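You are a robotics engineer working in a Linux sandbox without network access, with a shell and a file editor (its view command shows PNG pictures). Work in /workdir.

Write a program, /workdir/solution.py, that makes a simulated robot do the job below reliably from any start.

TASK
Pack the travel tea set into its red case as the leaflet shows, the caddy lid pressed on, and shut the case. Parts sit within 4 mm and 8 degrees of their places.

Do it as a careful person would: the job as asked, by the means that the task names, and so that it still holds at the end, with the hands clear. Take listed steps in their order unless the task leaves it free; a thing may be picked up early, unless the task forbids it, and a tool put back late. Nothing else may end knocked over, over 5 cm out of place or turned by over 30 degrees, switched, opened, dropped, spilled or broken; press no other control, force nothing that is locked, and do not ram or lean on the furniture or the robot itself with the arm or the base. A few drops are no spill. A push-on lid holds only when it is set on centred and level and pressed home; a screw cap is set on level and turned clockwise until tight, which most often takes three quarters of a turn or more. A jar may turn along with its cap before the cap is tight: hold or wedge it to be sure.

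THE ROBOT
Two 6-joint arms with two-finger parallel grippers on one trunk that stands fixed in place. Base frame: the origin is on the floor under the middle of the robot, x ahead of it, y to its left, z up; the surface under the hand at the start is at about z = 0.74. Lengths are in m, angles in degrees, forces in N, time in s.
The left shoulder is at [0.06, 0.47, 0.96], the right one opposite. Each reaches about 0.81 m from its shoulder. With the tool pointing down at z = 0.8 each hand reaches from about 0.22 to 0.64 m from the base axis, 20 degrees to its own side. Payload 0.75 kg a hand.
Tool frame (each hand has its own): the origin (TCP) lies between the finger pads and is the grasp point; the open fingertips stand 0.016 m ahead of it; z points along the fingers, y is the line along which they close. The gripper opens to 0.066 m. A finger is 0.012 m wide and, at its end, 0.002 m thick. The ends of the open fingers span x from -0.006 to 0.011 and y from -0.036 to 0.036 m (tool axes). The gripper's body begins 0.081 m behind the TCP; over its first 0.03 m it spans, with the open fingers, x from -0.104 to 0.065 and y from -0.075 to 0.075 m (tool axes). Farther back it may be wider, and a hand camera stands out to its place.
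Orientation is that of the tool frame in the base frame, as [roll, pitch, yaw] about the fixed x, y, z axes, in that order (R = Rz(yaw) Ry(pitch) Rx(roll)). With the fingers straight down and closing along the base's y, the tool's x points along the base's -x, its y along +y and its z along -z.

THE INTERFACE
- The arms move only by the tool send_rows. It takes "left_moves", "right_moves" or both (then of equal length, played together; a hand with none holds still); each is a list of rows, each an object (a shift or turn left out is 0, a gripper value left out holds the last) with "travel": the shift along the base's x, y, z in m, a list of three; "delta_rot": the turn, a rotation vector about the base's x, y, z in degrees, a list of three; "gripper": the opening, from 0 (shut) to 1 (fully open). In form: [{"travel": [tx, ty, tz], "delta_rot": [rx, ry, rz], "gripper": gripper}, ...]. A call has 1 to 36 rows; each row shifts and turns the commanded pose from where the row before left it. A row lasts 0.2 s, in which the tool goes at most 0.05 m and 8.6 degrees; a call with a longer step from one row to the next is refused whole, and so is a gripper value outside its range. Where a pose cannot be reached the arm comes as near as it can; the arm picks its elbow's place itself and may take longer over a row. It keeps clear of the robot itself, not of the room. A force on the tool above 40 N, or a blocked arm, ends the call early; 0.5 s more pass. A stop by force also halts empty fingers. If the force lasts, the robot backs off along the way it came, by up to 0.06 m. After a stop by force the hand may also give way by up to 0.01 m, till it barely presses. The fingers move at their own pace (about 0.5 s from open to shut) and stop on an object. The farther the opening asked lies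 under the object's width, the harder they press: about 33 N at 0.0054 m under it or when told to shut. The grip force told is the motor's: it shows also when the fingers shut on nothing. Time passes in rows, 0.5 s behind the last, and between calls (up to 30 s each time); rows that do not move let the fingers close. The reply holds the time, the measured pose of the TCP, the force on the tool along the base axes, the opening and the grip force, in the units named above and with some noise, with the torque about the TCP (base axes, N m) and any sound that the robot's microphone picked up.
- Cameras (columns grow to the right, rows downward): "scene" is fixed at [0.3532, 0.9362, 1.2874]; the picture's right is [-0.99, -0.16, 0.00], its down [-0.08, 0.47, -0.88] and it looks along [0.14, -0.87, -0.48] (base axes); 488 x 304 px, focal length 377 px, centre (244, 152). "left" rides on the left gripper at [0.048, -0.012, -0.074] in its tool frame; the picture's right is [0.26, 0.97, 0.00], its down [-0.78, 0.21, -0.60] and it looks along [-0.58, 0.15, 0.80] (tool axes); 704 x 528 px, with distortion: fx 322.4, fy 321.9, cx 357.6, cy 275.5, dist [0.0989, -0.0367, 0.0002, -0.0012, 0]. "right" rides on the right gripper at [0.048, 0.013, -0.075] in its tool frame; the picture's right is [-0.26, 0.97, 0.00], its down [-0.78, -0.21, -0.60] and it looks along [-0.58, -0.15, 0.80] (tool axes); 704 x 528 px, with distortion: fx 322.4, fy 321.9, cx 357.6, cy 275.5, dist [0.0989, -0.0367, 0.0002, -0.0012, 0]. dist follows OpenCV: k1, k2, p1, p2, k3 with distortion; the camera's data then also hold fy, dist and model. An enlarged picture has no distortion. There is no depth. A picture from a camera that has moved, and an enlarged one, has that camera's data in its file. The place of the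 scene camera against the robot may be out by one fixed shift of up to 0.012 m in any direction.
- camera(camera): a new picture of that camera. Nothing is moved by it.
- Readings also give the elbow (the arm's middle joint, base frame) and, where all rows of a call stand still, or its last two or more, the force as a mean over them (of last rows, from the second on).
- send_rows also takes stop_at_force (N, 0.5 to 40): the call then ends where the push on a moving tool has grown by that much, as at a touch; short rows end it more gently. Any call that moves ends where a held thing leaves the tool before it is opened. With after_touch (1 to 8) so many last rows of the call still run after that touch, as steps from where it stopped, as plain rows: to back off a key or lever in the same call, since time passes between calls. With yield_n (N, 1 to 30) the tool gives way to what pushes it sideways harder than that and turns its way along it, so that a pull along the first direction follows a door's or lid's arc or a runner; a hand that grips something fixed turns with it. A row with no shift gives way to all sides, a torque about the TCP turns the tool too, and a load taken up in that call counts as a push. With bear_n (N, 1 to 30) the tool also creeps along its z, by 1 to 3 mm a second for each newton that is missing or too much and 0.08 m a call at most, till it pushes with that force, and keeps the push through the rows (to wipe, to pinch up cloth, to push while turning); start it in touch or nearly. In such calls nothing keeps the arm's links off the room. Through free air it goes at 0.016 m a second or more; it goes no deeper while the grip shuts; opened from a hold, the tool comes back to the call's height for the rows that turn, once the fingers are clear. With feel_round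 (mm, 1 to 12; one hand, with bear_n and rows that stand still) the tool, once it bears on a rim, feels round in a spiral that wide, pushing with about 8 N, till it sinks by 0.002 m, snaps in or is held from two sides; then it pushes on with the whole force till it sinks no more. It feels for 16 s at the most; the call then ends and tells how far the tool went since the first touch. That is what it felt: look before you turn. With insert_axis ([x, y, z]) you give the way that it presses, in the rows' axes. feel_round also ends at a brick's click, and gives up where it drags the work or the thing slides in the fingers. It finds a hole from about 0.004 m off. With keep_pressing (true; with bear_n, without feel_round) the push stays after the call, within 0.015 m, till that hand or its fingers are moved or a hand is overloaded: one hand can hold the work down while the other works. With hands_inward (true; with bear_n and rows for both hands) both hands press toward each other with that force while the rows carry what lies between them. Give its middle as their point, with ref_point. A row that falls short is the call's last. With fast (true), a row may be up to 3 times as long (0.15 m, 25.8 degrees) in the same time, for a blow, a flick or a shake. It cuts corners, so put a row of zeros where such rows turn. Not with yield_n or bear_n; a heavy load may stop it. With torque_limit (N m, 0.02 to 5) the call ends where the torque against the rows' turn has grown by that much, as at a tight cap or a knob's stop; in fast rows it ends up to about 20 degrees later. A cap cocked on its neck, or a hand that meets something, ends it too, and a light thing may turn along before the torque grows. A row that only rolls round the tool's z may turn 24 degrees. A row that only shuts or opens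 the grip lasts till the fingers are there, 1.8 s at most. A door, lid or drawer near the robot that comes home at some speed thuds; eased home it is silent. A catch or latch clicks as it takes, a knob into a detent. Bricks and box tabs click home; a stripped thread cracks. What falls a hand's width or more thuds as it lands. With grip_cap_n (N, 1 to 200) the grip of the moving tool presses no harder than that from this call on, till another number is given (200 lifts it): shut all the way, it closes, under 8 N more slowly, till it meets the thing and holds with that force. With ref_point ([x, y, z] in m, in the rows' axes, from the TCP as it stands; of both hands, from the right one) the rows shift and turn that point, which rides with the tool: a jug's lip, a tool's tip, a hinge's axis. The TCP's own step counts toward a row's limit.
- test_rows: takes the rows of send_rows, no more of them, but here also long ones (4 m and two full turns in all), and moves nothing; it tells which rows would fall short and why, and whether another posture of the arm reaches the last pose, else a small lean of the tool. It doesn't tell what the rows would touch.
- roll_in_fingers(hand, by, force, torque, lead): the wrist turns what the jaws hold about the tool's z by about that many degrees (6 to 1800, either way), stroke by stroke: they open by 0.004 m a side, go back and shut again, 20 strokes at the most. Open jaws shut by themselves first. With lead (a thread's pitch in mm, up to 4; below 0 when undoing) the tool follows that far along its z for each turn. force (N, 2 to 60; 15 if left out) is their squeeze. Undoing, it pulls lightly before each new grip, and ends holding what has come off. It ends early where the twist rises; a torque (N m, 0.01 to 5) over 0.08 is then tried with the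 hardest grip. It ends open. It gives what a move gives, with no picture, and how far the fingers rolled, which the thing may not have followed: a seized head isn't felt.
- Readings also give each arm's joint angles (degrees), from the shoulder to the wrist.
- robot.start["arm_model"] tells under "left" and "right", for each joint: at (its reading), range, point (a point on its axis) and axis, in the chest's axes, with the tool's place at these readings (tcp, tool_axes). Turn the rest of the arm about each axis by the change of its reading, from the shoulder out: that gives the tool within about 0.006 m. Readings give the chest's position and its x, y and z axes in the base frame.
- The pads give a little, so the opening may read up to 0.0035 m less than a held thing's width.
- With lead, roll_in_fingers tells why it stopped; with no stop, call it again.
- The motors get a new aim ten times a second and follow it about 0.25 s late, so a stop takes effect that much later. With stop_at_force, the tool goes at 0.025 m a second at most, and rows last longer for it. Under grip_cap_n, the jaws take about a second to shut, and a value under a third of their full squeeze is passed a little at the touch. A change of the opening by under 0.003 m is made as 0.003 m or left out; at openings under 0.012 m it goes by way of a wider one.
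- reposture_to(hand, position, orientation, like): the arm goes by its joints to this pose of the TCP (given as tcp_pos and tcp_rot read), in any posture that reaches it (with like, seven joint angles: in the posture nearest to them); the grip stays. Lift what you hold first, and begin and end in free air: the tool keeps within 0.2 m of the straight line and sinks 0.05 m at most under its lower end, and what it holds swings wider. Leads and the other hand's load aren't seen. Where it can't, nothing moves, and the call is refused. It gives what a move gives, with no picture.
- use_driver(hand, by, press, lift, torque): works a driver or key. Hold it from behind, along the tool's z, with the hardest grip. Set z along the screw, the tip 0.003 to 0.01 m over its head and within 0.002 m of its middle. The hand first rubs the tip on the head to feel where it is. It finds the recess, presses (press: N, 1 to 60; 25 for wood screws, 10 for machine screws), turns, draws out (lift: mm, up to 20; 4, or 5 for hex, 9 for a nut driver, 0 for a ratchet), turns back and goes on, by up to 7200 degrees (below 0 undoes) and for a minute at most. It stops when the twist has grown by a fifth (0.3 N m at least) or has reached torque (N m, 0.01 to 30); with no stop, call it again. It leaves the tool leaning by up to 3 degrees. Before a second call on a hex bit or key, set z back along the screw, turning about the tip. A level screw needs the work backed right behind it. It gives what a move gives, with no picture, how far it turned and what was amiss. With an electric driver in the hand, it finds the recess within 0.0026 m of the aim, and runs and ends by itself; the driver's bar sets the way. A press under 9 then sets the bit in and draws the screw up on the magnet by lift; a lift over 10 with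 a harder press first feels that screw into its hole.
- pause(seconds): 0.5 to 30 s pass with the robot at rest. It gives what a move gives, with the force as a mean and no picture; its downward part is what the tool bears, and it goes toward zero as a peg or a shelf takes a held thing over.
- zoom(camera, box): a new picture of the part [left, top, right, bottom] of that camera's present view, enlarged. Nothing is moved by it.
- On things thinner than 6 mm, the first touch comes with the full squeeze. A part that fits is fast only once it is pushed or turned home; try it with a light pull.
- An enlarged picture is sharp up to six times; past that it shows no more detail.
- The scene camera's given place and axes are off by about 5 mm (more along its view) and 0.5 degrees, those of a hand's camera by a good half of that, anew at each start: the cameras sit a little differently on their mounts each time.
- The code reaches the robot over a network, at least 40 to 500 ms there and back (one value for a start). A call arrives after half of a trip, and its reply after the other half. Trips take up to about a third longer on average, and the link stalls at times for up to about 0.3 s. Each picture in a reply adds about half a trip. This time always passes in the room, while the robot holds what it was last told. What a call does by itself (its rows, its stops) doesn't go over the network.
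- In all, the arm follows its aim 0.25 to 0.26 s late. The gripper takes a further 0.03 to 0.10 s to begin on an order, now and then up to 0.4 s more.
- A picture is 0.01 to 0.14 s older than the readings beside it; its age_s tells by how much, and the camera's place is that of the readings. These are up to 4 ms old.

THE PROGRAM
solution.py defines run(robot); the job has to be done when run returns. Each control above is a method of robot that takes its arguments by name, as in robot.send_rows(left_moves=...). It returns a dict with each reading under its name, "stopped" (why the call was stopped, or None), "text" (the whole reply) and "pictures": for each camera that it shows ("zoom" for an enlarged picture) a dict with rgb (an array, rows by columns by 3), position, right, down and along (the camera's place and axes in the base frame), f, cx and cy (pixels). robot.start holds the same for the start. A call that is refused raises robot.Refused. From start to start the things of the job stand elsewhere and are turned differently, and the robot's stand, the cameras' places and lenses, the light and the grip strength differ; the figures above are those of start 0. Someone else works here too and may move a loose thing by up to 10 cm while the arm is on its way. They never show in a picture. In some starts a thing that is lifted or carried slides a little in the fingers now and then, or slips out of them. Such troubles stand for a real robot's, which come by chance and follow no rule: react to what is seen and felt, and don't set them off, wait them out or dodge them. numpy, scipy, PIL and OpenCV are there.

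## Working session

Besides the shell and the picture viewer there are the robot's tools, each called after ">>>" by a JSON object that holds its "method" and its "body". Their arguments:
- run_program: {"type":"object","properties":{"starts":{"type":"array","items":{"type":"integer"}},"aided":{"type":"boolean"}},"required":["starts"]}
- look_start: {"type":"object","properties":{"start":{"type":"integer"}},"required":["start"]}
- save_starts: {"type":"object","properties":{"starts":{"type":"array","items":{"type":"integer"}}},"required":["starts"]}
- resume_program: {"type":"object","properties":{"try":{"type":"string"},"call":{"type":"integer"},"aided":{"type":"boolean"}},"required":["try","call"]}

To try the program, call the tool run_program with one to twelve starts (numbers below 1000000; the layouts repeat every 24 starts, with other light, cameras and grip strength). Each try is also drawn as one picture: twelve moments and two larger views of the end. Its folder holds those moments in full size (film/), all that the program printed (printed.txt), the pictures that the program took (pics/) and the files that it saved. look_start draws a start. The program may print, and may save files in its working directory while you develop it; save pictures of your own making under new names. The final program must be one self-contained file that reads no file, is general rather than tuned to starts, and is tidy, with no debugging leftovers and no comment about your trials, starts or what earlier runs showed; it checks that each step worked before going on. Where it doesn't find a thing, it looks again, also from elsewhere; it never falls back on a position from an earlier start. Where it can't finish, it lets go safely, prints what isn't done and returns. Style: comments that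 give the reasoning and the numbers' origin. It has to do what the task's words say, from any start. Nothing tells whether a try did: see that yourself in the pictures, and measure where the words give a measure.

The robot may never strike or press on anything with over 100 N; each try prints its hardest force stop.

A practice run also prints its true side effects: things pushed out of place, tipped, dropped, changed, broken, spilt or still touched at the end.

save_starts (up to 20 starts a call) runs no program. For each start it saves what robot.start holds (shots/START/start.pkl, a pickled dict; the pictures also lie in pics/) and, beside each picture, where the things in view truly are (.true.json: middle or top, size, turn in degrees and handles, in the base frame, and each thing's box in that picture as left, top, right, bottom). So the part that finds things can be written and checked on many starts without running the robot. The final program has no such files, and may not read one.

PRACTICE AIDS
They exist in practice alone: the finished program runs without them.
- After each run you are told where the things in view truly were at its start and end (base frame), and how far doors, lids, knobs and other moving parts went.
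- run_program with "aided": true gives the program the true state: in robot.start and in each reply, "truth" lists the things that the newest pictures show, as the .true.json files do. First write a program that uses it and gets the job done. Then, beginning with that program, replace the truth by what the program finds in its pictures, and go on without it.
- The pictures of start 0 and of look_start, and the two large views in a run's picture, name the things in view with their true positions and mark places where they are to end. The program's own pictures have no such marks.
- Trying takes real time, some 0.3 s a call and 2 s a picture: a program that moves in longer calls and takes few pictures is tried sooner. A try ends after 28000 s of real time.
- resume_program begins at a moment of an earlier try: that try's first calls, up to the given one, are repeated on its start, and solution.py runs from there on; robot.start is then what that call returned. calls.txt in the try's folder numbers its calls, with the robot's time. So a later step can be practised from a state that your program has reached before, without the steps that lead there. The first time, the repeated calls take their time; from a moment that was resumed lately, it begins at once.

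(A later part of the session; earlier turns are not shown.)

```bash
cd /workdir; cat src/60_scene.py
```

```text
# ---------------------------------------------------------------- the scene and moving in it

SKY = TABLE + 0.30                          # the open lid and the leaflet stay below this
LOW_THINGS = Solid.between(np.eye(4), (0.15, -0.9, TABLE), (1.1, 0.9, TABLE + 0.07))    # wherever the parts stand
SIGHTING_NOISE = np.array([0.25 * MM] * 3 + [0.07 * DEG] * 3)   # mostly the readings' rounding


class Scene:
    """What is known of the things on the table, and how the arms get about among them."""

    def __init__(self, robot):
        self.robot = robot
        self.arms = [Arm(robot, 'right'), Arm(robot, 'left')]
        # The robot's own deck, and each arm's foot and waist on it.
        self.body = [Solid.between(np.eye(4), (-0.3, -0.6, TABLE), (0.176, 0.6, 0.838))] + [
            Solid.between(frame(arm.shoulder), (-radius, -radius, -0.13), (radius, radius, top), True)
            for arm in self.arms for radius, top in ((0.11, -0.1), (0.065, 0.05))]
        self.case = None
        self.lid_angle = LID_OPEN
        self.parts = tea_set()
        # Until the table has been surveyed, all that might stand on it counts as being there,
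        # and the hands keep within the width of the robot's own stand.
        self.fixtures = [Solid.between(np.eye(4), (0.15, -0.9, TABLE), (1.1, 0.9, SKY - 0.02))]
        self.table = Solid.between(np.eye(4), (0.2, -0.6, 0), (0.85, 0.6, 2))
        self.busy = self.arms[0]            # the arm that was last sent somewhere
        self.random = np.random.default_rng(0)

    def solids(self, without=()):
        solids = self.body + self.fixtures + walls_round(self.table)
        if self.case is not None:
            tray, *lid, handle = case_solids(self.case, self.lid_angle)
            for name, pieces in (('tray', [tray]), ('lid', lid), ('handle', [handle])):
                solids += pieces * (name not in without)
        for part in self.parts:
            if part.pose is not None and part not in without:
                solids += part.solids()
            elif part.pose is None and part.lost_at is not None and 'lost' not in without:
                size = 0.1 + part.radius
                solids.append(Solid.between(frame(part.lost_at), (-size, -size, 0), (size, size, part.height), True))
        return solids

    def put_case(self, pose):
        """Notes a new pose of the case; what is packed goes along with it."""
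        pose = upright(pose[:3, 3], yaw_of(pose))
        for part in self.parts:
            if part.packed:
                part.pose = pose @ inverse(self.case) @ part.pose
        self.case = pose

    @contextlib.contextmanager
    def supposing(self, case=None, lid_angle=None, gone=(), more=()):
        """For planning: the scene with the case or its lid elsewhere, some parts gone or more solids."""
        before = self.case, self.lid_angle, self.fixtures, [part.pose for part in self.parts]
        if case is not None:
            self.put_case(case)
        if lid_angle is not None:
            self.lid_angle = lid_angle
        self.fixtures = self.fixtures + list(more)
        for part in gone:
            part.pose = None
        try:
            yield
        finally:
            self.case, self.lid_angle, self.fixtures, poses = before
            for part, pose in zip(self.parts, poses):
                part.pose = pose

    def loose_parts(self):
        return [part for part in self.parts if part.pose is not None and not part.packed
                and all(part is not arm.held for arm in self.arms)]

    # -- paths

    @staticmethod
    def polar(arm, tool):
        """A tool pose as heading, range and height from the shoulder, swing off plumb, and roll."""
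        x, y, _ = tool[:3, 3] - arm.shoulder
        heading = np.arctan2(y, x)
        rotation = turn('z', -heading) @ tool[:3, :3] @ DOWN
        return np.r_[heading, np.hypot(x, y), tool[2, 3], Rotation.from_matrix(rotation).as_euler('YXZ')]

    @staticmethod
    def sweep(arm, stations):
        """Tool poses through polar stations. Such a way stays in reach and never overwinds the wrist."""
        per_step = np.array([2.4 * DEG, 0.02, 0.02, 4 * DEG, 4 * DEG, 4 * DEG])
        polars = np.concatenate([np.linspace(a, b, 2 * int(norm((b - a) / per_step) / 2) + 3)[1:]
                                 for a, b in zip(stations, stations[1:]) if np.any(a != b)])
        heading, reach, z, pitch, lean, roll = polars.T
        place = np.c_[arm.shoulder[0] + reach * np.cos(heading), arm.shoulder[1] + reach * np.sin(heading), z]
        return frame(place, turn('z', heading) @ turn('y', pitch) @ turn('x', lean) @ turn('z', roll) @ DOWN)

    def detours(self, start, goal):
        """Lists of stations from start to goal, the low and short ones first."""
        yield [start, goal]
        for z in np.arange(max(start[2], goal[2]), SKY + 0.12, 0.02):
            above = [np.r_[end[:2], z, end[3:]] for end in (start, goal)]
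            yield [start, *above, goal]
            for reach in (0.5, 0.42, 0.34):
                if reach < max(start[1], goal[1]):
                    drawn_in = [np.r_[end[0], min(reach, end[1]), end[2:]] for end in above]
                    lifted = [np.r_[end[:2], min(z, end[2] + 0.08), end[3:]] for end in (start, goal)]
                    yield [start, lifted[0], *drawn_in, lifted[1], goal]
        scatter = np.array([0.2, 0.06, 0.03, 0.2, 0.1, 0.5])
        for _ in range(250):
            lift = np.r_[0, 0, self.random.uniform(0, 0.1), 0, 0, 0]
            middle = [end + lift + scatter * self.random.normal((0, -1, 1, 0, 0, 0)) for end in (start, goal)]
            yield [start, start + lift / 2, *middle, goal + lift / 2, goal]

    def route(self, arm, tool, opening):
        """The lowest way to a tool pose that keeps clear of everything."""
        solids = self.solids(without=[arm.held])
        load = arm.held.corners(arm.hold) if arm.held else None
        ends = np.array([arm.tool, tool])
        at_ends = arm.clearance(ends, solids, opening, load)
        least_leeway = min(0.0, *arm.leeway(ends)) - 0.3 * DEG
        best, best_lack = None, 8 * MM
        for stations in self.detours(self.polar(arm, ends[0]), self.polar(arm, tool)):
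            tools = self.sweep(arm, stations)
            if arm.leeway(tools).min() < least_leeway or np.abs(np.diff(arm.joints_for(tools), axis=0)).max() > 1:
                continue
            # The moving arm strays by about 1 cm; less room will do only where an end has less.
            from_ends = norm(tools[:, None, :3, 3] - ends[:, :3, 3])
            wanted = np.minimum(18 * MM, (at_ends - MM + 0.1 * from_ends).min(1))
            lack = np.max(wanted - arm.clearance(tools, solids, opening, load))
            if lack < best_lack:
                best, best_lack = tools[1::2], lack
            if lack <= 0:
                break
        if best is None:
            raise Trouble(f'the {arm.side} arm has no clear way')
        return best

    def travel(self, arm, tool, opening=None):
        """Moves a hand through free air, the other arm first out of its way."""
        for other in self.arms:
            if other is not arm and self.in_the_way(other, arm, tool):
                self.park(other)
        self.busy = arm
        arm.follow(self.route(arm, tool, max(arm.opening, opening or 0)), opening, 0.6 if arm.held else 1.0)
        arm.reckon()

    @staticmethod
    def in_the_way(other, arm, tool):
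        """Hands are 0.12 m in radius; the idle one keeps twice that and more to its own side."""
        furthest = max(other.outward * tool[1, 3], other.outward * arm.tool[1, 3])
        return other.outward * other.tool[1, 3] < min(furthest + 0.32, 0.45)

    def park(self, arm):
        """Draws the hand back to before its own shoulder."""
        tools = frame(grid((arm.shoulder[0] + 0.24,), (arm.shoulder[1],), (TABLE + 0.18, SKY + 0.04)), DOWN)
        low_is_free = arm.clearance(tools, self.solids(), arm.opening)[0] > 0.03
        self.busy = arm
        arm.follow(self.route(arm, tools[0 if low_is_free else 1], arm.opening))

    # -- choosing where to look from

    def viewpoints(self, arm, targets, distances, count=500):
        """Random reachable and free tool poses from which the camera points at one of the targets."""
        uniform = self.random.uniform
        targets = targets[self.random.integers(len(targets), size=count)]
        heading = np.arctan2(*(targets - arm.shoulder).T[1::-1]) + uniform(-110, 110, count) * DEG
        rotations = tool_rotation(heading, uniform(-30, 35, count) * DEG, uniform(-30, 30, count) * DEG)
        # The picture is free of the fingers above its middle.
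        sight = carry(inverse(arm.tool) @ arm.eye, uniform(*distances, (count, 1)) * [0, -0.28, 0.96])
        tools = frame(targets - (rotations @ sight[..., None])[..., 0], rotations)
        tools = tools[(arm.leeway(tools) > 4 * DEG) & (tools[:, 2, 3] > TABLE + 0.06) & (tools[:, 0, 3] > 0.2)]
        load = arm.held.corners(arm.hold) if arm.held else None
        return tools[arm.clearance(tools, self.solids(without=[arm.held]), FULL_OPEN, load) > 30 * MM]

    def sight_of(self, arm, tools, points):
        """For each tool pose and point, 0 if it is hidden, else the sine of the view's steepness."""
        eyes = tools @ inverse(arm.tool) @ arm.eye
        free = arm.lens.free_of(finger_bodies(arm))
        free = cv2.erode(free, np.ones((25, 25), np.uint8), borderValue=0)
        seen = sample(free, arm.lens.pixels(carry(inverse(eyes), points))) > 0
        if self.case is not None:
            lid = Solid.between(lid_pose(self.case, self.lid_angle), (-CASE_HALF[0], -2 * CASE_HALF[1], 0),
                                (CASE_HALF[0], 0, LID_DEPTH))
            seen &= ~lid.hides(eyes[:, None, :3, 3], points)
        rays = eyes[:, None, :3, 3] - points
        return seen * rays[..., 2] / norm(rays)

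    def tour(self, arm, tools):
        """Visits the tool poses, always the nearest next, and yields a view from each."""
        tools = list(tools)
        while tools:
            ways = [np.abs(arm.joints_for(tool) - arm.joints).max() for tool in tools]
            try:
                self.travel(arm, tools.pop(int(np.argmin(ways))), None if arm.held else FULL_OPEN)
            except Trouble as trouble:
                print('A view is left out:', trouble)
                continue
            view = View(arm)
            yield view.mask(case_solids(self.case, self.lid_angle)[1:] + (arm.held.solids() if arm.held else []))

    def scan(self, arm, points, count, distances, earlier=()):
        """Up to count views that, with the earlier ones, show each point twice or more, steeply."""
        def worth_of(who, poses):
            ranges = norm((poses @ inverse(who.tool) @ who.eye)[:, None, :3, 3] - points)
            return self.sight_of(who, poses, points) ** 2 * np.minimum(1, 0.35 / ranges)

        tools = self.viewpoints(arm, points, distances, 2500) if len(points) else []
        if len(tools) == 0:
            return []
        eyes, worth = (tools @ inverse(arm.tool) @ arm.eye)[:, :3, 3], worth_of(arm, tools)
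        # Views that need little twist of the wrist are quicker to reach.
        ease = 1 - 0.12 * np.abs(arm.joints_for(tools)[:, 5] - arm.joints[5])
        covered, chosen = sum((worth_of(view.arm, view.tool[None])[0] for view in earlier), np.zeros(len(points))), []
        for _ in range(count):
            chosen.append(int(np.argmax(ease * (worth @ np.exp(-2 * covered)))))
            covered += worth[chosen[-1]]
            ease = ease * np.minimum(1, norm(eyes - eyes[chosen[-1]]) / 0.07)   # apart, they give depth
        return list(self.tour(arm, tools[sorted(set(chosen))]))

    # -- finding things

    def look_round(self, earlier):
        """Views of the whole table from both hands, most of all of what the earlier ones missed."""
        points = grid(np.arange(0.22, 0.82, 0.035), span(0.65, 0.035), (TABLE + 0.02,))
        points = points[case_solids(self.case)[0].distance(points) > 0.01]
        return [view for arm in self.arms[::-1]
                for view in self.scan(arm, points[arm.outward * (points[:, 1] - self.case[1, 3]) > -0.03],
                                      7, (0.25, 0.5), earlier)]

    def survey(self):
        """Finds the table's edges, the leaflet and all parts."""
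        views = []
        for _ in range(4):
            views += self.look_round(views)
            self.table, leaflet = search_table(views), search_leaflet(views)
            self.identify(views, Chart((0.18, -0.75), (0.9, 0.7), 1.5 * MM))
            missing = [part.name for part in self.parts if part.pose is None]
            if leaflet is not None:
                self.fixtures = [leaflet_solid(leaflet)] + [LOW_THINGS] * bool(missing)
                if not missing:
                    return
        raise Trouble('not found: ' + ', '.join(missing or ['leaflet']))

    def identify(self, views, chart, floors=(TABLE,)):
        """Gives each part whose place isn't known the likeliest find that nothing else takes up."""
        def is_free(pose):
            taken = case_solids(self.case)[:int(pose[2, 3] < TABLE + 9 * MM)] + [
                solid for part in self.parts if part.pose is not None for solid in part.solids()]
            return all(solid.distance(pose[:3, 3] + 0.01 * UP) > 7 * MM for solid in taken)

        kinds = {part.kind: part for part in self.parts if part.pose is None}
        guesses = [guess for floor in floors for guess in search_parts(views, kinds.values(), chart, floor)
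                   if is_free(guess[2])]
        finds = []
        for score, part, pose in sorted(guesses, key=lambda guess: -guess[0]):
            fit = fit_standing(views, part, pose)
            if len(floors) > 1 and len(finds) < 5 and fit.share < 0.6:
                askew = fit_askew(views[:3], part, part.edges(), fit.pose)
                fit = askew if askew.share > max(1.3 * fit.share, 0.5) else fit
            finds.append((score * fit.share, part.kind, fit.pose))
            note('find', part.kind, score, fit.share, fit.pose[:3, 3] / MM, tilt_of(fit.pose) / DEG)  #DEV
        for score, kind, pose in sorted(finds, key=lambda find: -find[0]):
            wanted = [part for part in self.parts if part.kind == kind and part.pose is None]
            if wanted and score > 0.1 and is_free(pose):
                wanted[0].pose, wanted[0].lost_at = pose, None
                note('taken', kind, score)  #DEV

    # -- calibration

    def calibrate(self):
        """Finds the case, and from views of it each arm's errors."""
        sightings = []
        for arm in self.arms:
            if arm.tool[2, 3] < SKY + 0.04:
                arm.follow(frame((*arm.tool[:2, 3], SKY + 0.05), DOWN))
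        for arm in self.arms:
            view, fit = self.find_case(arm)
            self.case = upright((*fit.pose[:2, 3], FOAM_TOP), yaw_of(fit.pose))
            sightings.append((arm, view.joints, inverse(view.eye) @ fit.pose))
            self.adjust(sightings)
            whites = [foam_colour(view, fit.pose)]
            # Of tall things only the leaflet is left, which stands behind the parts.
            self.fixtures = [LOW_THINGS, Solid.between(np.eye(4), (0.62, -0.9, TABLE), (1.1, 0.9, SKY - 0.03))]
            for _ in range(4):
                missing = 11 - sum(sighting[0] is arm for sighting in sightings)
                for view in self.tour(arm, self.telling_views(arm, sightings, min(missing, 7))):
                    fit = Fit([view], FOAM_OUTLINE, self.case, ANY_POSE, (10, 8, 5, 3, 3), signed=True)
                    if fit.share < 0.8:
                        fit = search_case(view)[0]
                    if fit.hits > 150 and fit.share > 0.7:
                        sightings.append((arm, view.joints, inverse(view.eye) @ fit.pose))
                        self.adjust(sightings)
                        whites.append(foam_colour(view, fit.pose))
            arm.white = np.median(whites, 0)
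            if len(whites) < 6:
                raise Trouble(f'the {arm.side} hand cannot see the case well enough')

    def find_case(self, arm):
        """Looks from one place after another until the foam shows. Returns the view and the fit."""
        targets = grid(np.arange(0.35, 0.7, 0.05), span(0.25, 0.05), (FOAM_TOP,))
        for attempt in range(12):
            view = View(arm)
            fit = search_case(view)[0]
            # Turned end for end, the outline still finds the border, but no more than a third of its edges.
            if fit.hits > 170 and fit.share > 0.5:
                return view, fit
            if self.case is not None and attempt < 4:
                wanted = carry(self.case, FOAM_OUTLINE[::4, 0])
            else:
                wanted = targets[norm(targets - targets[self.random.integers(len(targets))]) < 0.25]
            tools = self.viewpoints(arm, wanted, (0.3, 0.55), 1500)
            if len(tools):
                self.travel(arm, tools[np.argmax(self.sight_of(arm, tools, wanted).sum(1))])
        raise Trouble('the case is nowhere to be seen')

    def telling_views(self, arm, sightings, count):
        """Tool poses with a good view of the foam, picked to tell the most about the arm's errors."""
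        if count <= 0:
            return []
        edges = carry(self.case, FOAM_OUTLINE[::4, 0])
        tools = self.viewpoints(arm, (edges + 2 * self.case[:3, 3]) / 3, (0.17, 0.48), 4000)
        sight = self.sight_of(arm, tools, edges)
        tools = tools[np.argsort(-np.minimum(sight, 0.7).mean(1))[:max(len(tools) // 3, 20)]]
        known = [joints for who, joints, _ in sightings if who is arm]
        joints = np.r_[known, arm.joints_for(tools)]
        seen_as = inverse(arm.eye_at(joints, arm.errors)) @ self.case
        slopes = np.stack([as_six(inverse(self.case) @ arm.eye_at(joints, arm.errors + 0.01 * change) @ seen_as)
                           for change in np.diag(ERROR_SPREAD)], 1) / (0.01 * SIGHTING_NOISE)
        gains = slopes @ np.swapaxes(slopes, 1, 2)
        information = np.eye(len(ERROR_SPREAD)) + gains[:len(known)].sum(0)
        chosen = []
        for _ in range(min(count, len(tools))):
            chosen.append(int(np.argmax(np.linalg.slogdet(information + gains[len(known):])[1])))
            information = information + gains[len(known) + chosen[-1]]
        return tools[sorted(set(chosen))]

    def adjust(self, sightings):
        """Finds the arms' errors and the case's pose that best explain all sightings of the foam."""
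        size = len(ERROR_SPREAD)

        def misfit(values):
            case = upright((*values[-3:-1], FOAM_TOP), values[-1])
            gaps = []
            for arm, errors in zip(self.arms, values[:-3].reshape(2, size)):
                gaps.append(errors / ERROR_SPREAD)
                own = [sighting[1:] for sighting in sightings if sighting[0] is arm]
                if own:
                    joints, seen_as = map(np.array, zip(*own))
                    gaps.append(np.ravel(as_six(inverse(case) @ arm.eye_at(joints, errors) @ seen_as)
                                         / SIGHTING_NOISE))
                    # The fingertips are known to lie within some millimetres of their reading.
                    true, read = (arm.links(joints[0], share * errors)[1][:3, 3] for share in (1, 0))
                    gaps.append((true - read) / (7 * MM))
            return np.concatenate(gaps)

        start = np.r_[self.arms[0].errors, self.arms[1].errors, self.case[:2, 3], yaw_of(self.case)]
        result = least_squares(misfit, start, x_scale=np.r_[ERROR_SPREAD, ERROR_SPREAD, 0.01, 0.01, 0.05],
                               loss='soft_l1', f_scale=3, max_nfev=25)
        self.arms[0].errors, self.arms[1].errors = result.x[:-3].reshape(2, size)
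        self.case = upright((*result.x[-3:-1], FOAM_TOP), result.x[-1])
        if len(sightings) % 11 == 0: note('adjust', len(sightings), rms=np.sqrt(np.mean(result.fun ** 2)), case=result.x[-3:] / [MM, MM, DEG])  #DEV
```

```bash
cd /workdir; cat src/70_planning.py
```

```text
# ---------------------------------------------------------------- choosing grips

HOVER = 22 * MM                             # how far above a thing the hand stops to look


@functools.cache
def grips_for(part):
    """Tool poses, in the part's frame, in which it can be held, and how awkward each is."""
    tilts = np.arange(-45, 56, 5) * DEG
    if part.is_bar:
        # Past 25 degrees of lean, the far finger would pass over the tongs.
        leans = span(40 if part.kind == 'scoop' else 25, 5) * DEG
        ways = grid(np.arange(0, part.period - DEG, np.pi), tilts, leans, span(0.4, 0.4) * part.radius)
    elif part.spout is not None:
        ways = grid(np.r_[span(60, 7.5) - 90, span(60, 7.5) + 90] * DEG, tilts, (0,), (0,))
    else:
        ways = grid((0,), tilts, (0,), (0,))
    heading, tilt, lean, along = ways.T
    # Fingers that lean take the scoop by its near wall, which leans the same way.
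    aside = -11.5 * MM * np.sign(lean) * (np.abs(lean) > 7 * DEG) * (part.kind == 'scoop')
    # On a bar's flat side the lower end of a tilted fingertip counts, not its middle.
    places = np.c_[along, aside, part.grip_z + part.is_bar * 4 * MM * np.abs(np.sin(tilt))]
    grips = frame(places, tool_rotation(heading, tilt, lean)) @ frame(-PAD)
    # With a little tilt the camera sees both the foot of the part and what is under it.
    # A thin knob, though, would swing into line with the fingers.
    best_tilt = 10 * DEG if part.is_bar or part.width > 0.02 else 0
    # The picture ends 43 mm from the fingers; only with both ends in it can a bar be placed lengthwise.
    unseen = np.maximum(part.radius + np.cos(heading) * along - 43 * MM, 0)
    awkward = ((1 + part.is_tight) * ((tilt - best_tilt) / (30 * DEG)) ** 2
               + np.abs(lean) / (10 * DEG) + np.abs(along) / 0.08 + np.minimum(unseen / 0.02, 1.3))
    if part.spout is not None:              # the fingers have to pass it on their way down
        fingers = np.concatenate([finger_corners(part.width, side, np.arange(0, 50, 4)) for side in (-1, 1)])
        passing = carry(grips, fingers)[:, None] + grid((0,), (0,), np.arange(0, 0.03, 0.005))[:, None]
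        clear = part.solids(np.eye(4))[-1].distance(passing).min((1, 2)) > 4 * MM
        grips, awkward = grips[clear], awkward[clear]
    return grips, awkward


def width_in(part, grip):
    """How wide the part is where that grip takes it: off its middle, that is its 3 mm wall."""
    return 3 * MM if abs(carry(grip, PAD[None])[0, 1]) > 6 * MM else part.width


def settled(part, grips):
    """The grips as they are once the part is lifted: it rolls until it lies flat against the fingers."""
    lean = np.arcsin(grips[:, 2, 1])
    roll = np.clip(lean, -7 * DEG, 7 * DEG) * (part.kind == 'scoop') - lean     # the slant of the scoop's wall
    rotations = Rotation.from_rotvec(np.cross(grips[:, :3, 1], UP) * (roll / np.cos(lean))[:, None]).as_matrix()
    return frame(carry(grips, PAD[None])[:, 0], rotations @ grips[:, :3, :3]) @ frame(-PAD)


def opening_for(width):
    return min(width + 13 * MM, FULL_OPEN)


def clear_of(part, tools):
    """From a grip, the tool pose with the fingertips just above the part."""
    return shifted(tools, (part.height - part.grip_z + 9 * MM) * UP)


def backed_off(part, tools):
    """From a grip, the tool pose from which to look at the part: back along the camera's line of sight."""
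    return clear_of(part, tools) @ frame(HOVER * np.array([0.44, 0, -0.9]))


class Planner(Scene):
    """Chooses which hand takes a part and how, and where to set it down for another grip."""

    def cramp(self, arm, stations, solids, opening, spare=1.0):
        """How cramped the arm is over some stations (stations x choices x pose); infinite if it can't be there.

        A plan is made with something to spare, as the move itself will come out a little different.
        """
        leeway = arm.leeway(stations).min(0)
        cramp = np.full(len(leeway), np.inf)
        near = leeway > (4 * spare - 3) * DEG
        if near.any():
            room = np.min([arm.clearance(tools[near], solids, opening) for tools in stations], 0)
            twist = np.abs(arm.joints_for(stations[0][near])[:, 5])
            cramp[near] = np.where(room < spare * 3 * MM, np.inf, 3 * np.maximum(1 - room / (12 * MM), 0) ** 2
                                   + 2 * np.maximum(1 - leeway[near] / (15 * DEG), 0) ** 2 + 0.15 * twist)
        return cramp

    def strain(self, arm, part, pose, grips, spare=1.0):
        """For each grip, how cramped it is with the part at that pose.

        The part may be turned in any way that leaves it looking the same; the best turns are returned too.
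        """
        turns = upright((0, 0, 0), np.arange(0, 359 * DEG, part.period or 10 * DEG))
        tools = (pose @ turns @ grips[:, None]).reshape(-1, 4, 4)
        stations = np.array([tools, shifted(tools, (part.depth + HOVER) * UP), backed_off(part, tools)])
        supports = self.supports(part, pose)
        strain = self.cramp(arm, stations, self.solids([part] + supports), opening_for(part.width), spare)
        if supports:                        # they only leave room for fingers that don't lean
            strain[np.abs(tools[:, 2, 1]) > np.sin(10 * DEG)] = np.inf
        strain = strain.reshape(len(grips), -1)
        return strain.min(1), turns[strain.argmin(1)]

    def at_seat(self, part, pose):
        return norm((pose - part.seat(self.case))[:2, 3]) < 0.02

    def supports(self, part, pose):
        """What a part at that pose stands in or on, other than the table."""
        if part.below is not None and self.at_seat(part, pose):
            return [part.below] + self.supports(part.below, pose)
        return ['tray'] * int(pose[2, 3] > TABLE + 9 * MM)

    def grips_at(self, part, pose, usable=slice(None)):
        """For each arm and each of the part's grips, what it costs at that pose."""
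        grips, awkward = grips_for(part)
        costs = np.full((2, len(grips)), np.inf)
        costs[:, usable] = [self.strain(arm, part, pose, grips[usable])[0] for arm in self.arms]
        return costs + awkward

    def seating(self, part):
        """The same at the part's seat. Past 45 degrees of tilt the camera sees that edge on."""
        grips = grips_for(part)[0]
        grazing = grips[:, 2, 0] < -np.sin(47 * DEG)
        return (self.grips_at(part, part.seat(self.case), np.abs(grips[:, 2, 1]) < 0.01)
                + np.where(grazing, np.inf if part.play < MM else 0.5, 0))

    def retaking(self, arm, part, pose, costs):
        """About the least that it costs to take a part from a pose, if its grips have these costs besides."""
        order = np.argsort(costs)[:np.isfinite(costs).sum()]
        for some in (order[:25], order[::3]) if part.period else (order[:3], order):
            least = np.min(costs[some] + self.strain(arm, part, pose, grips_for(part)[0][some])[0])
            if np.isfinite(least):
                break
        return least

    def stopover(self, part, arm, grips, costs, onward):
        """The best free place on the table for a part that is brought in one of these grips.

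        onward tells what each arm and grip cost for the step after.
        Returns the whole cost, the grip's number and the part's pose there.
        """
        takers = np.flatnonzero(np.isfinite(onward).any(1))
        best = (np.inf, 0, None)
        if len(takers) == 0:
            return best
        places = grid(np.arange(0.22, 0.72, 0.01), span(0.62, 0.01), [TABLE + 0.01] * (4 if part.period else 1))
        poses = upright(places - 0.01 * UP, self.random.uniform(-np.pi, np.pi, len(places)))
        # The part lies within its half width of these points.
        core = carry(poses, grid(np.unique(span(1, 0.5) * (part.radius - part.half_width)),
                                 (0, -0.015)[:1 + (part.spout is not None)], (0.01, 0.05)))
        room = np.min([solid.distance(core) for solid in self.solids(without=[part])]
                      + [5 * MM - self.table.distance(core)], (0, 2)) - part.half_width
        ranges = np.array([norm((places - who.shoulder)[:, :2]) for who in self.arms])
        # Beyond 0.56 m from a shoulder the hand has to tilt more and more.
        stretch = np.maximum(ranges - 0.56, 0) / 0.1
        hassle = 2 * np.maximum(1 - room / 0.04, 0) + norm(places - part.pose[:3, 3]) + norm(
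            places - part.seat(self.case)[:3, 3])
        promise = hassle + stretch[self.arms.index(arm)] ** 2 + stretch[takers].min(0) ** 2
        promise += self.random.uniform(0, 1.5, len(places)) + np.where(room > 12 * MM, 0, np.inf)
        for tried, k in enumerate(np.argsort(promise)[:min(np.isfinite(promise).sum(), 500)]):
            if tried > (150 if part.period else 40) and np.isfinite(best[0]):
                break
            pose = poses[k]
            there = costs + self.strain(arm, part, pose, grips)[0] + hassle[k]
            if there.min() + onward.min() < best[0]:
                away = min(self.retaking(self.arms[t], part, pose, onward[t]) for t in takers)
                best = min(best, (there.min() + away, there.argmin(), pose), key=lambda plan: plan[0])
        return best

    def plan(self, part, keep_off=None):
        """The arm and the grip with which to take a part, and a stopover's pose if it needs one.

        With keep_off, the part is only to be set aside, out of the way of these solids.
        """
        grips, awkward = grips_for(part)
        taking = self.grips_at(part, part.pose)
        onward = np.array([awkward, awkward]) if keep_off else self.seating(part)
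        direct = taking + onward - awkward + (np.inf if keep_off else 0)
        plans = [(costs.min(), arm, costs.argmin(), None) for arm, costs in zip(self.arms, direct)]
        for arm, costs in zip(self.arms, taking):
            if costs.min() + 2 < direct.min():          # a second grip counts as 2
                some = np.argsort(costs)[:min(np.isfinite(costs).sum(), 40 if part.period else 12)]
                with self.supposing(more=keep_off or ()):
                    cost, k, pose = self.stopover(part, arm, settled(part, grips[some]), costs[some], onward)
                plans.append((cost + 2, arm, some[k], pose))
        cost, arm, k, stopover = min(plans, key=lambda plan: plan[0])
        if not np.isfinite(cost):
            raise Trouble(f'neither hand can move the {part.name} from where it is')
        self.noted = dict(cost=cost, direct=direct.min(), grip=Rotation.from_matrix(grips[k][:3, :3] @ DOWN).as_euler('ZYX', degrees=True) * [1, -1, 1], via=None if stopover is None else stopover[:2, 3])  #DEV
        return arm, self.strain(arm, part, part.pose, grips[k:k + 1])[1][0] @ grips[k], stopover

    def alone(self, part):
        """For planning: the scene with no other part on the table."""
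        return self.supposing(gone=[other for other in self.loose_parts() if other is not part])

    def plan_clearing(self, part, keep_off=None):
        """For a part that others hinder: the one to set aside first, and the plan for that."""
        with self.alone(part):
            arm, grip, stopover = self.plan(part, keep_off)
        spots = [carry(part.pose @ grip, -0.04 * UP[None])[0]] + ([] if stopover is None else [stopover[:3, 3]])
        needed = [Solid(frame(spot), (0.12, 0.12, 0.12), True) for spot in spots]
        tight = spots[-1 if np.isfinite(self.grips_at(part, part.pose).min()) else 0]
        for other in sorted(self.loose_parts(), key=lambda other: norm(other.pose[:2, 3] - tight[:2]))[:4]:
            if other is not part:
                with contextlib.suppress(Trouble):
                    return other, *self.plan(other, needed + (keep_off or []))
        raise Trouble(f'no room can be made for moving the {part.name}')

    def plan_push(self, places, without):
        """The arm and the tool pose with which shut fingers bear on one of the places, and their point that does."""
        number, heading, tilt = grid(range(len(places)), np.arange(0, 360, 15) * DEG, np.arange(0, 50, 5) * DEG).T
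        tips = PAD + np.outer(tilt > 0, (5 * MM, 0, 0))         # tilted, the fingertips touch with their lower end
        tools = frame(places[number.astype(int)], tool_rotation(heading, tilt)) @ frame(-tips)
        stations = np.array([tools, shifted(tools, HOVER * UP)])
        costs = np.array([self.cramp(arm, stations, self.solids(without), 0) + (tilt / (20 * DEG)) ** 2
                          + (arm is not self.busy) for arm in self.arms])
        who, k = np.unravel_index(costs.argmin(), costs.shape)
        if not np.isfinite(costs[who, k]):
            raise Trouble('neither hand can press there')
        return self.arms[who], tools[k], tips[k]

    # -- the case's lid

    def handle_grips(self, angle, ways):
        """Tool poses round the handle's bar. A way is the dip about the bar, the tilt along it, and the roll."""
        dip, tilt, roll = ways.T
        rotations = turn('x', -dip - np.pi / 2) @ turn('y', tilt) @ turn('z', roll)
        return lid_pose(self.case, angle) @ frame(HANDLE, rotations) @ frame((-PAD[0], 0, -4 * MM))

    def plan_lid(self, count=18):
        """The cost of shutting the lid by its handle, the arm, and the lid's angles with the hand's way at each.

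        The round bar turns freely in the fingers, so the hand may take another slant at each angle.
        """
        ways = grid(span(80, 5), span(40, 10), (0, 180)) * DEG
        angles = np.linspace(self.lid_angle, 0, count)
        change = np.sum(((ways[:, None] - ways) * [1, 2, 100]) ** 2, -1) / max(angles[0] - angles[1], DEG) ** 2
        plans = []
        for arm in self.arms:
            total, before = np.zeros(len(ways)), []
            for angle in angles:
                tools = self.handle_grips(angle, ways)
                stations = [tools] + [tools @ frame((0, 0, -0.03))] * int(angle in angles[[0, -1]])
                with self.supposing(lid_angle=angle, gone=self.parts):
                    cramp = self.cramp(arm, np.array(stations), self.solids(['handle', 'lost']), 16 * MM)
                before.append(np.argmin(total + 0.2 * change, 1))
                total = np.min(total + 0.2 * change, 1) + cramp
            chosen = [total.argmin()]
            for earlier in before[:0:-1]:
                chosen.insert(0, earlier[chosen[0]])
            plans.append((total.min() / count, arm, np.c_[angles, ways[chosen]]))
        return min(plans, key=lambda plan: plan[0])

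    # -- where the case has to stand

    def can_take(self, part):
        """Whether a hand gets at a part with some ease, once the others are out of the way."""
        with self.alone(part):
            return self.grips_at(part, part.pose).min() < 9

    def can_pack(self, part):
        """Whether the hands can bring a part to its seat, once those before it are in theirs."""
        earlier = [other for other in self.loose_parts() if self.parts.index(other) < self.parts.index(part)]
        with self.alone(part), contextlib.suppress(Trouble):
            for other in earlier:
                other.pose = other.seat(self.case)
            return self.seating(part).min() < 4 and bool(self.plan(part))
        return False

    def is_workable(self):
        """Whether the hands can pack each loose part and shut the lid; those by the lid are the likeliest to fail."""
        parts = sorted(self.loose_parts(), key=lambda part: norm((part.pose - lid_pose(self.case, 0))[:3, 3]))
        return all(map(self.can_take, parts)) and self.plan_lid(6)[0] < 3 and all(map(self.can_pack, parts))

    def handovers(self, case):
        """Roughly how many parts would have to change hands; an arm works up to 0.68 m from its shoulder."""
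        return sum(min(max(norm((pose[:3, 3] - arm.shoulder)[:2]) for pose in (part.pose, part.seat(case)))
                       for arm in self.arms) > 0.68 for part in self.loose_parts())

    def slide_to(self, goal, swing):
        """Poses of the case as it is slid to the goal: straight there, then turned by swing on the spot."""
        middle = frame((0, 46 * MM, 0))     # of what the tray and the open lid cover together
        start, end = self.case @ middle, goal @ middle
        there = frame(end[:3, 3], start[:3, :3])
        turns = upright((0, 0, 0), np.linspace(0, swing, int(abs(swing) / (4 * DEG)) + 2)[1:])
        return np.r_[straight(start, there, 12 * MM), there @ turns] @ inverse(middle)

    def obstacles(self, path, movable):
        """Those of the movable parts that the case would come near on that path, or None if it meets anything else."""
        def gaps(points):
            local = carry(inverse(np.r_[[self.case], path]), points)
            return np.min([solid.distance(local).min(1) for solid in case_solids(np.eye(4), self.lid_angle)], 0)

        corners = carry(path, np.concatenate([solid.corners() for solid in case_solids(np.eye(4), self.lid_angle)]))
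        if (min(solid.distance(corners).min() for solid in self.body + self.fixtures + walls_round(self.table)) < 0.015
                or self.table.distance(path[:, :3, 3]).max() > -0.09):
            return None
        near = [(part, gaps(part.corners(part.pose))) for part in self.loose_parts()]
        # A part that is close already does no harm if the case draws away from it.
        if any(gap.min() < min(10 * MM, gap[0] - MM) for part, gap in near if part not in movable):
            return None
        return [part for part, gap in near if part in movable
                and (gap.min() < min(25 * MM, gap[0] - 2 * MM) or gap[3:].min(initial=1) < 12 * MM)]

    def plan_case(self):
        """The easiest slide after which the case faces the robot and all can be reached.

        Returns its goal and swing, and the parts that have to be set aside first.
        """
        options, movable = [], [part for part in self.loose_parts() if self.can_take(part)]
        for x, y, yaw in grid(np.arange(0.36, 0.49, 0.02), span(0.24, 0.02), np.array([-100, -90, -80]) * DEG):
            goal, short = upright((x, y, self.case[2, 3]), yaw), wrap(yaw - yaw_of(self.case))
            if self.table.distance(case_solids(goal)[0].corners()).max() > -0.01:
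                continue
            for swing in [short] + [short - np.sign(short) * 2 * np.pi] * int(abs(short) > 2):
                path = self.slide_to(goal, swing)
                parts = self.obstacles(path, movable)
                if parts is not None:       # setting a part aside is as much work as 20 steps of the slide
                    options.append((len(path) + 20 * (len(parts) + self.handovers(goal)), goal, swing, parts))
        for _, goal, swing, parts in sorted(options, key=lambda option: option[0]):
            with self.supposing(case=goal, gone=parts):
                if self.is_workable():
                    note('case to', goal[:2, 3], yaw_of(goal) / DEG, swing / DEG, *[part.name for part in parts])  #DEV
                    return goal, swing, parts
        raise Trouble('there is no place for the case at which all can be reached')

    def plan_stroke(self, path):
        """The arm and the grip that take the case furthest along a path, its width, and how many steps that is."""
        # The foam can be pinched between two holes, or with the wall: x, y, heading, width.
        pinches = np.array([(x, -100.8, 0, 24.5) for x in (-108, -36, 36, 108)]
                           + [(x, -64.5, 90, 24) for x in (-145, -72, 0, 72, 145)]
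                           + [(-142, 57.7, 90, 32), (-51.6, 57.7, 90, 36), (40, 57.7, 90, 37), (134, 57.7, 90, 48)])
        number, flip, tilt, lean = grid(range(len(pinches)), (0, 180), span(45, 15), span(15, 15)).T
        x, y, heading, width = pinches[number.astype(int)].T
        grips = frame(np.c_[x, y, 0 * x - 9] * MM,
                      tool_rotation((heading + flip) * DEG, tilt * DEG, lean * DEG)) @ frame(-PAD)
        plans = []
        for arm in self.arms:
            cramps = []
            for case in [self.case, *path]:
                with self.supposing(case=case):
                    stations = np.array([case @ grips, shifted(case @ grips, 0.04 * UP)])
                    cramps.append(self.cramp(arm, stations, self.solids(['tray']), 0.045))
            worst = np.maximum.accumulate(cramps)
            steps = np.sum(worst < 2.5, 0) - 1
            # Far from the middle, the pinch has more twist to bear.
            costs = (worst[steps, np.arange(len(grips))] + (tilt / 30) ** 2 + np.abs(lean) / 3
                     + np.hypot(x, y - 30) / 50 - steps)
            k = costs.argmin()
            plans.append((costs[k], arm, grips[k], width[k] * MM, steps[k]))
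        _, arm, grip, width, steps = min(plans, key=lambda plan: plan[0])
        if steps < 1:
            raise Trouble('neither hand can slide the case')
        note('stroke', arm.side, carry(grip, PAD[None])[0] / MM, tilt_of(grip @ frame((0, 0, 0), DOWN)) / DEG, steps, 'of', len(path))  #DEV
        return arm, grip, width, steps
```

```bash
cd /workdir; cat src/80_watching.py
```

```text
# ---------------------------------------------------------------- seeing things again

class Watcher(Planner):
    """Keeps the scene up to date, as things slide, fall or are moved by someone else."""

    def hide(self, view, outline, pose, without):
        """Masks whatever stands between the camera and an outline."""
        points = carry(pose, outline[:, 0]) + 3 * MM * UP       # clear of what it stands on
        return view.mask([solid for solid in self.solids(without + ['lost'])
                          if solid.hides(view.eye[:3, 3], points).any()])

    def nearest_first(self, place):
        """The arms, first the one that more easily looks at a place."""
        return sorted(self.arms, key=lambda arm: norm(place - arm.shoulder) - 0.15 * (arm is self.busy))

    # -- the case

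    def fit_case(self, view):
        self.hide(view, FOAM_OUTLINE, self.case, ['tray'])
        return Fit([view], FOAM_OUTLINE, self.case, [3 * MM, 3 * MM, 0.5 * MM, 0.1 * DEG, 0.1 * DEG, DEG],
                   (12, 8, 5, 3, 2), signed=True)

    def see_case(self, view):
        """Finds the foam as this camera sees it from here, if it shows at all."""
        fit = self.fit_case(view)
        shown('case', view, FOAM_OUTLINE, fit, as_six(inverse(self.case) @ fit.pose))  #DEV
        if fit.seen >= 20:
            if fit.share < 0.4:
                raise Trouble('the case is not where it was')
            self.put_case(fit.pose)

    def anchored(self, views):
        """Copies of the views, each with its camera's pose made to agree with the foam that it shows."""
        views = [copy.copy(view) for view in views]
        for view in views:
            fit = self.fit_case(view)
            if fit.hits > 30 and fit.share > 0.5:
                view.eye = self.case @ inverse(fit.pose) @ view.eye
        return views

    def find_case_again(self):
        """Looks at the whole case from some way off, for where it stands and how far its lid is open."""
        for arm in self.nearest_first(self.case[:3, 3]) * 3:
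            for view in self.scan(arm, carry(self.case, FOAM_OUTLINE[::4, 0]), 1, (0.25, 0.45)):
                fits = [self.fit_case(view)]
                for guess in search_case(view.mask([]))[:4] if fits[0].share < 0.7 else []:
                    with self.supposing(case=upright((*guess.pose[:2, 3], FOAM_TOP), yaw_of(guess.pose))):
                        fits.append(self.fit_case(view))
                fit = max(fits, key=lambda fit: fit.hits)
                shown('case', view, FOAM_OUTLINE, fit, as_six(inverse(self.case) @ fit.pose))  #DEV
                if fit.hits > 30 and fit.share > 0.55:
                    return self.put_case(fit.pose)
        raise Trouble('the case cannot be made out')

    def see_lid(self):
        """Finds how far the lid is open."""
        outline, angles = lid_outline(), np.arange(0, LID_OPEN + DEG, DEG)
        points = carry(lid_pose(self.case, self.lid_angle), outline[::5, 0]) + 0.02 * UP
        views = [view.mask([]) for view in self.scan(self.busy, points, 2, (0.25, 0.45))]
        if not views:
            raise Trouble('the lid cannot be seen')
        lid = inverse(self.case) @ ranked(views, outline, lid_pose(self.case, angles), 3)[0]
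        self.lid_angle = tilt_of(lid)
        note('lid at', self.lid_angle / DEG)  #DEV

    # -- the parts

    def lose(self, part):
        """Notes that a part is not where it was. Returns the trouble that this is."""
        part.lost_at, part.pose, part.packed = np.r_[part.pose[:2, 3], TABLE], None, False
        return Trouble(f'the {part.name} is not where it was')

    def feel_held(self, arm):
        """The pads give by up to 3.5 mm; fingers that have shut twice as far are empty."""
        part = arm.held
        part.pose = arm.tool @ arm.hold
        if arm.opening < max(arm.width - 7 * MM, 0.5 * MM):
            arm.held = None
            raise self.lose(part)

    def see_held(self, view):
        """Finds how the part lies in the fingers, where it may have slid or swung. Tells whether it could."""
        arm, part = view.arm, view.arm.held
        self.feel_held(arm)
        pad = view.tool @ frame(PAD)
        in_pad = frame(-PAD) @ arm.hold
        outline = moved(part.edges(), in_pad)
        fits = []
        for reach in (1, 3):
            moves = small_move(grid(span(3 * reach, 1) * MM, (0,), span(4 * reach, 1) * MM,
                                    (0,), span(9 * reach, 1.5) * DEG, (0,)))
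            fits.append(locate([view.mask([])], outline, pad @ moves, 2, [2 * MM] * 3 + [2 * DEG, 5 * DEG, 2 * DEG]))
            if fits[-1].share > 0.6:
                break
        fit = max(fits, key=lambda fit: fit.hits)
        shown('held', view, outline, fit, as_six(inverse(pad) @ fit.pose))  #DEV
        if fit.share > 0.35:
            part.pose = fit.pose @ in_pad
            arm.hold = inverse(view.tool) @ part.pose
        return fit.share > 0.35

    def fit_home(self, views, part, within):
        """Fits a part as sitting right down in its seat, up to that far from where it is thought to be."""
        outline, shifts = part.edges(sunk=True), span(within, MM)
        home = upright((*part.pose[:2, 3], part.seat(self.case)[2, 3]), yaw_of(part.pose))
        for view in views:
            self.hide(view, outline, home, [part] + self.supports(part, home))
        fit = locate(views, outline, home @ frame(grid(shifts, shifts, (0,))), 1.5,
                     [within, within, 0.1 * MM, 0.1 * DEG, 0.1 * DEG, 3 * DEG])
        shown(part.name, views[0], outline, fit, as_six(inverse(part.seat(self.case)) @ fit.pose))  #DEV
        return fit

    def fit_seated(self, views, part):
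        """Fits a part at its seat: as being home, unless it clearly stands proud or askew."""
        home, outline = self.fit_home(views, part, 4 * MM), part.edges(sunk=True)
        if home.share < 0.8:
            guess = part.pose if tilt_of(part.pose) > 5 * DEG else shifted(home.pose, 4 * MM * UP)
            askew = fit_askew(views, part, outline, guess)
            if askew.hits > max(1.2 * home.hits, 20) and askew.share > 0.55 and askew.pose[2, 3] > home.pose[2, 3] - MM:
                shown(part.name, views[0], outline, askew, as_six(inverse(part.seat(self.case)) @ askew.pose))  #DEV
                return askew
        return home

    def see_part(self, views, part):
        """Finds a part near where it was."""
        if self.at_seat(part, part.pose):
            fit = self.fit_seated(views, part)
        else:
            fit = fit_standing([self.hide(view, part.outline, part.pose, [part]) for view in views],
                               part, part.pose, afresh=False)
            shown(part.name, views[0], part.edges(), fit, as_six(inverse(part.pose) @ fit.pose))  #DEV
        # A part that is there bears out over half of its outline, the wood's grain about a third.
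        if fit.share < 0.45 or off_colour(views, part, fit.pose) > 0.28:
            note('hue', off_colour(views, part, fit.pose))  #DEV
            raise self.lose(part)
        part.pose = fit.pose

    def see_from_above(self, part, close_view):
        """A second look at a seated part, from where all of it shows and a spout stands out from the foam."""
        views = self.anchored(self.scan(self.busy, carry(part.pose, part.edges(sunk=True)[::4, 0]), 2, (0.14, 0.22)))
        self.see_part(views + [close_view], part)
        if views and part.spout is not None:
            part.pose = turned_to_spout(views, part, part.pose)
        note('above', part.name, self.misfit(part), wrap(yaw_of(part.pose) - yaw_of(self.case)) / DEG, yaw_of(part.pose) / DEG, [t['yaw'] for t in truth_of(part.name)])  #DEV

    def review(self, view, but=None):
        """Checks the loose parts that a view shows well, since any of them may have been moved."""
        for part in self.loose_parts():
            ray = view.eye[:3, 3] - part.pose[:3, 3] - part.height * UP
            if part is not but and norm(ray) < 0.3 and ray[2] > 0.4 * norm(ray):
                if self.hide(view, part.outline, part.pose, [part]).trace(part.outline, part.pose)[2].mean() > 0.4:
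                    self.see_part([view], part)

    def find_lost(self):
        """Looks for the parts that have gone, round about where they were and then ever further."""
        for radius in (0.14, 0.14, 0.3, 0.3, 1.0):
            lost = [part for part in self.parts if part.pose is None]
            if not lost:
                return
            middle = lost[0].lost_at
            points = middle + grid(span(radius, 0.02), span(radius, 0.02), (0.03,))
            points = points[(norm(points - middle) < radius) & (self.table.distance(points) < 0)]
            arms = self.nearest_first(middle)[:1 if radius < 0.2 else 2]
            views = [view for arm in arms for view in self.scan(arm, points, 3 if radius < 1 else 7, (0.2, 0.4))]
            if views:
                for part in lost:           # it may be in its seat after all
                    if norm((part.seat(self.case)[:3, 3] - part.lost_at)[:2]) < 0.03:
                        part.pose = part.seat(self.case)
                        with contextlib.suppress(Trouble):
                            self.see_part(self.anchored(views), part)
                # What has slipped from the fingers may also stand in a hole, on the foam or on the bars.
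                self.identify(views, Chart(points.min(0) - 0.08, points.max(0) + 0.08, 1.5 * MM),
                              (TABLE, FOAM_TOP - 16 * MM, FOAM_TOP - 8 * MM, FOAM_TOP, FOAM_TOP + 9 * MM))
        if lost[0].pose is None:
            raise Trouble(f'the {lost[0].name} is nowhere to be seen')
```

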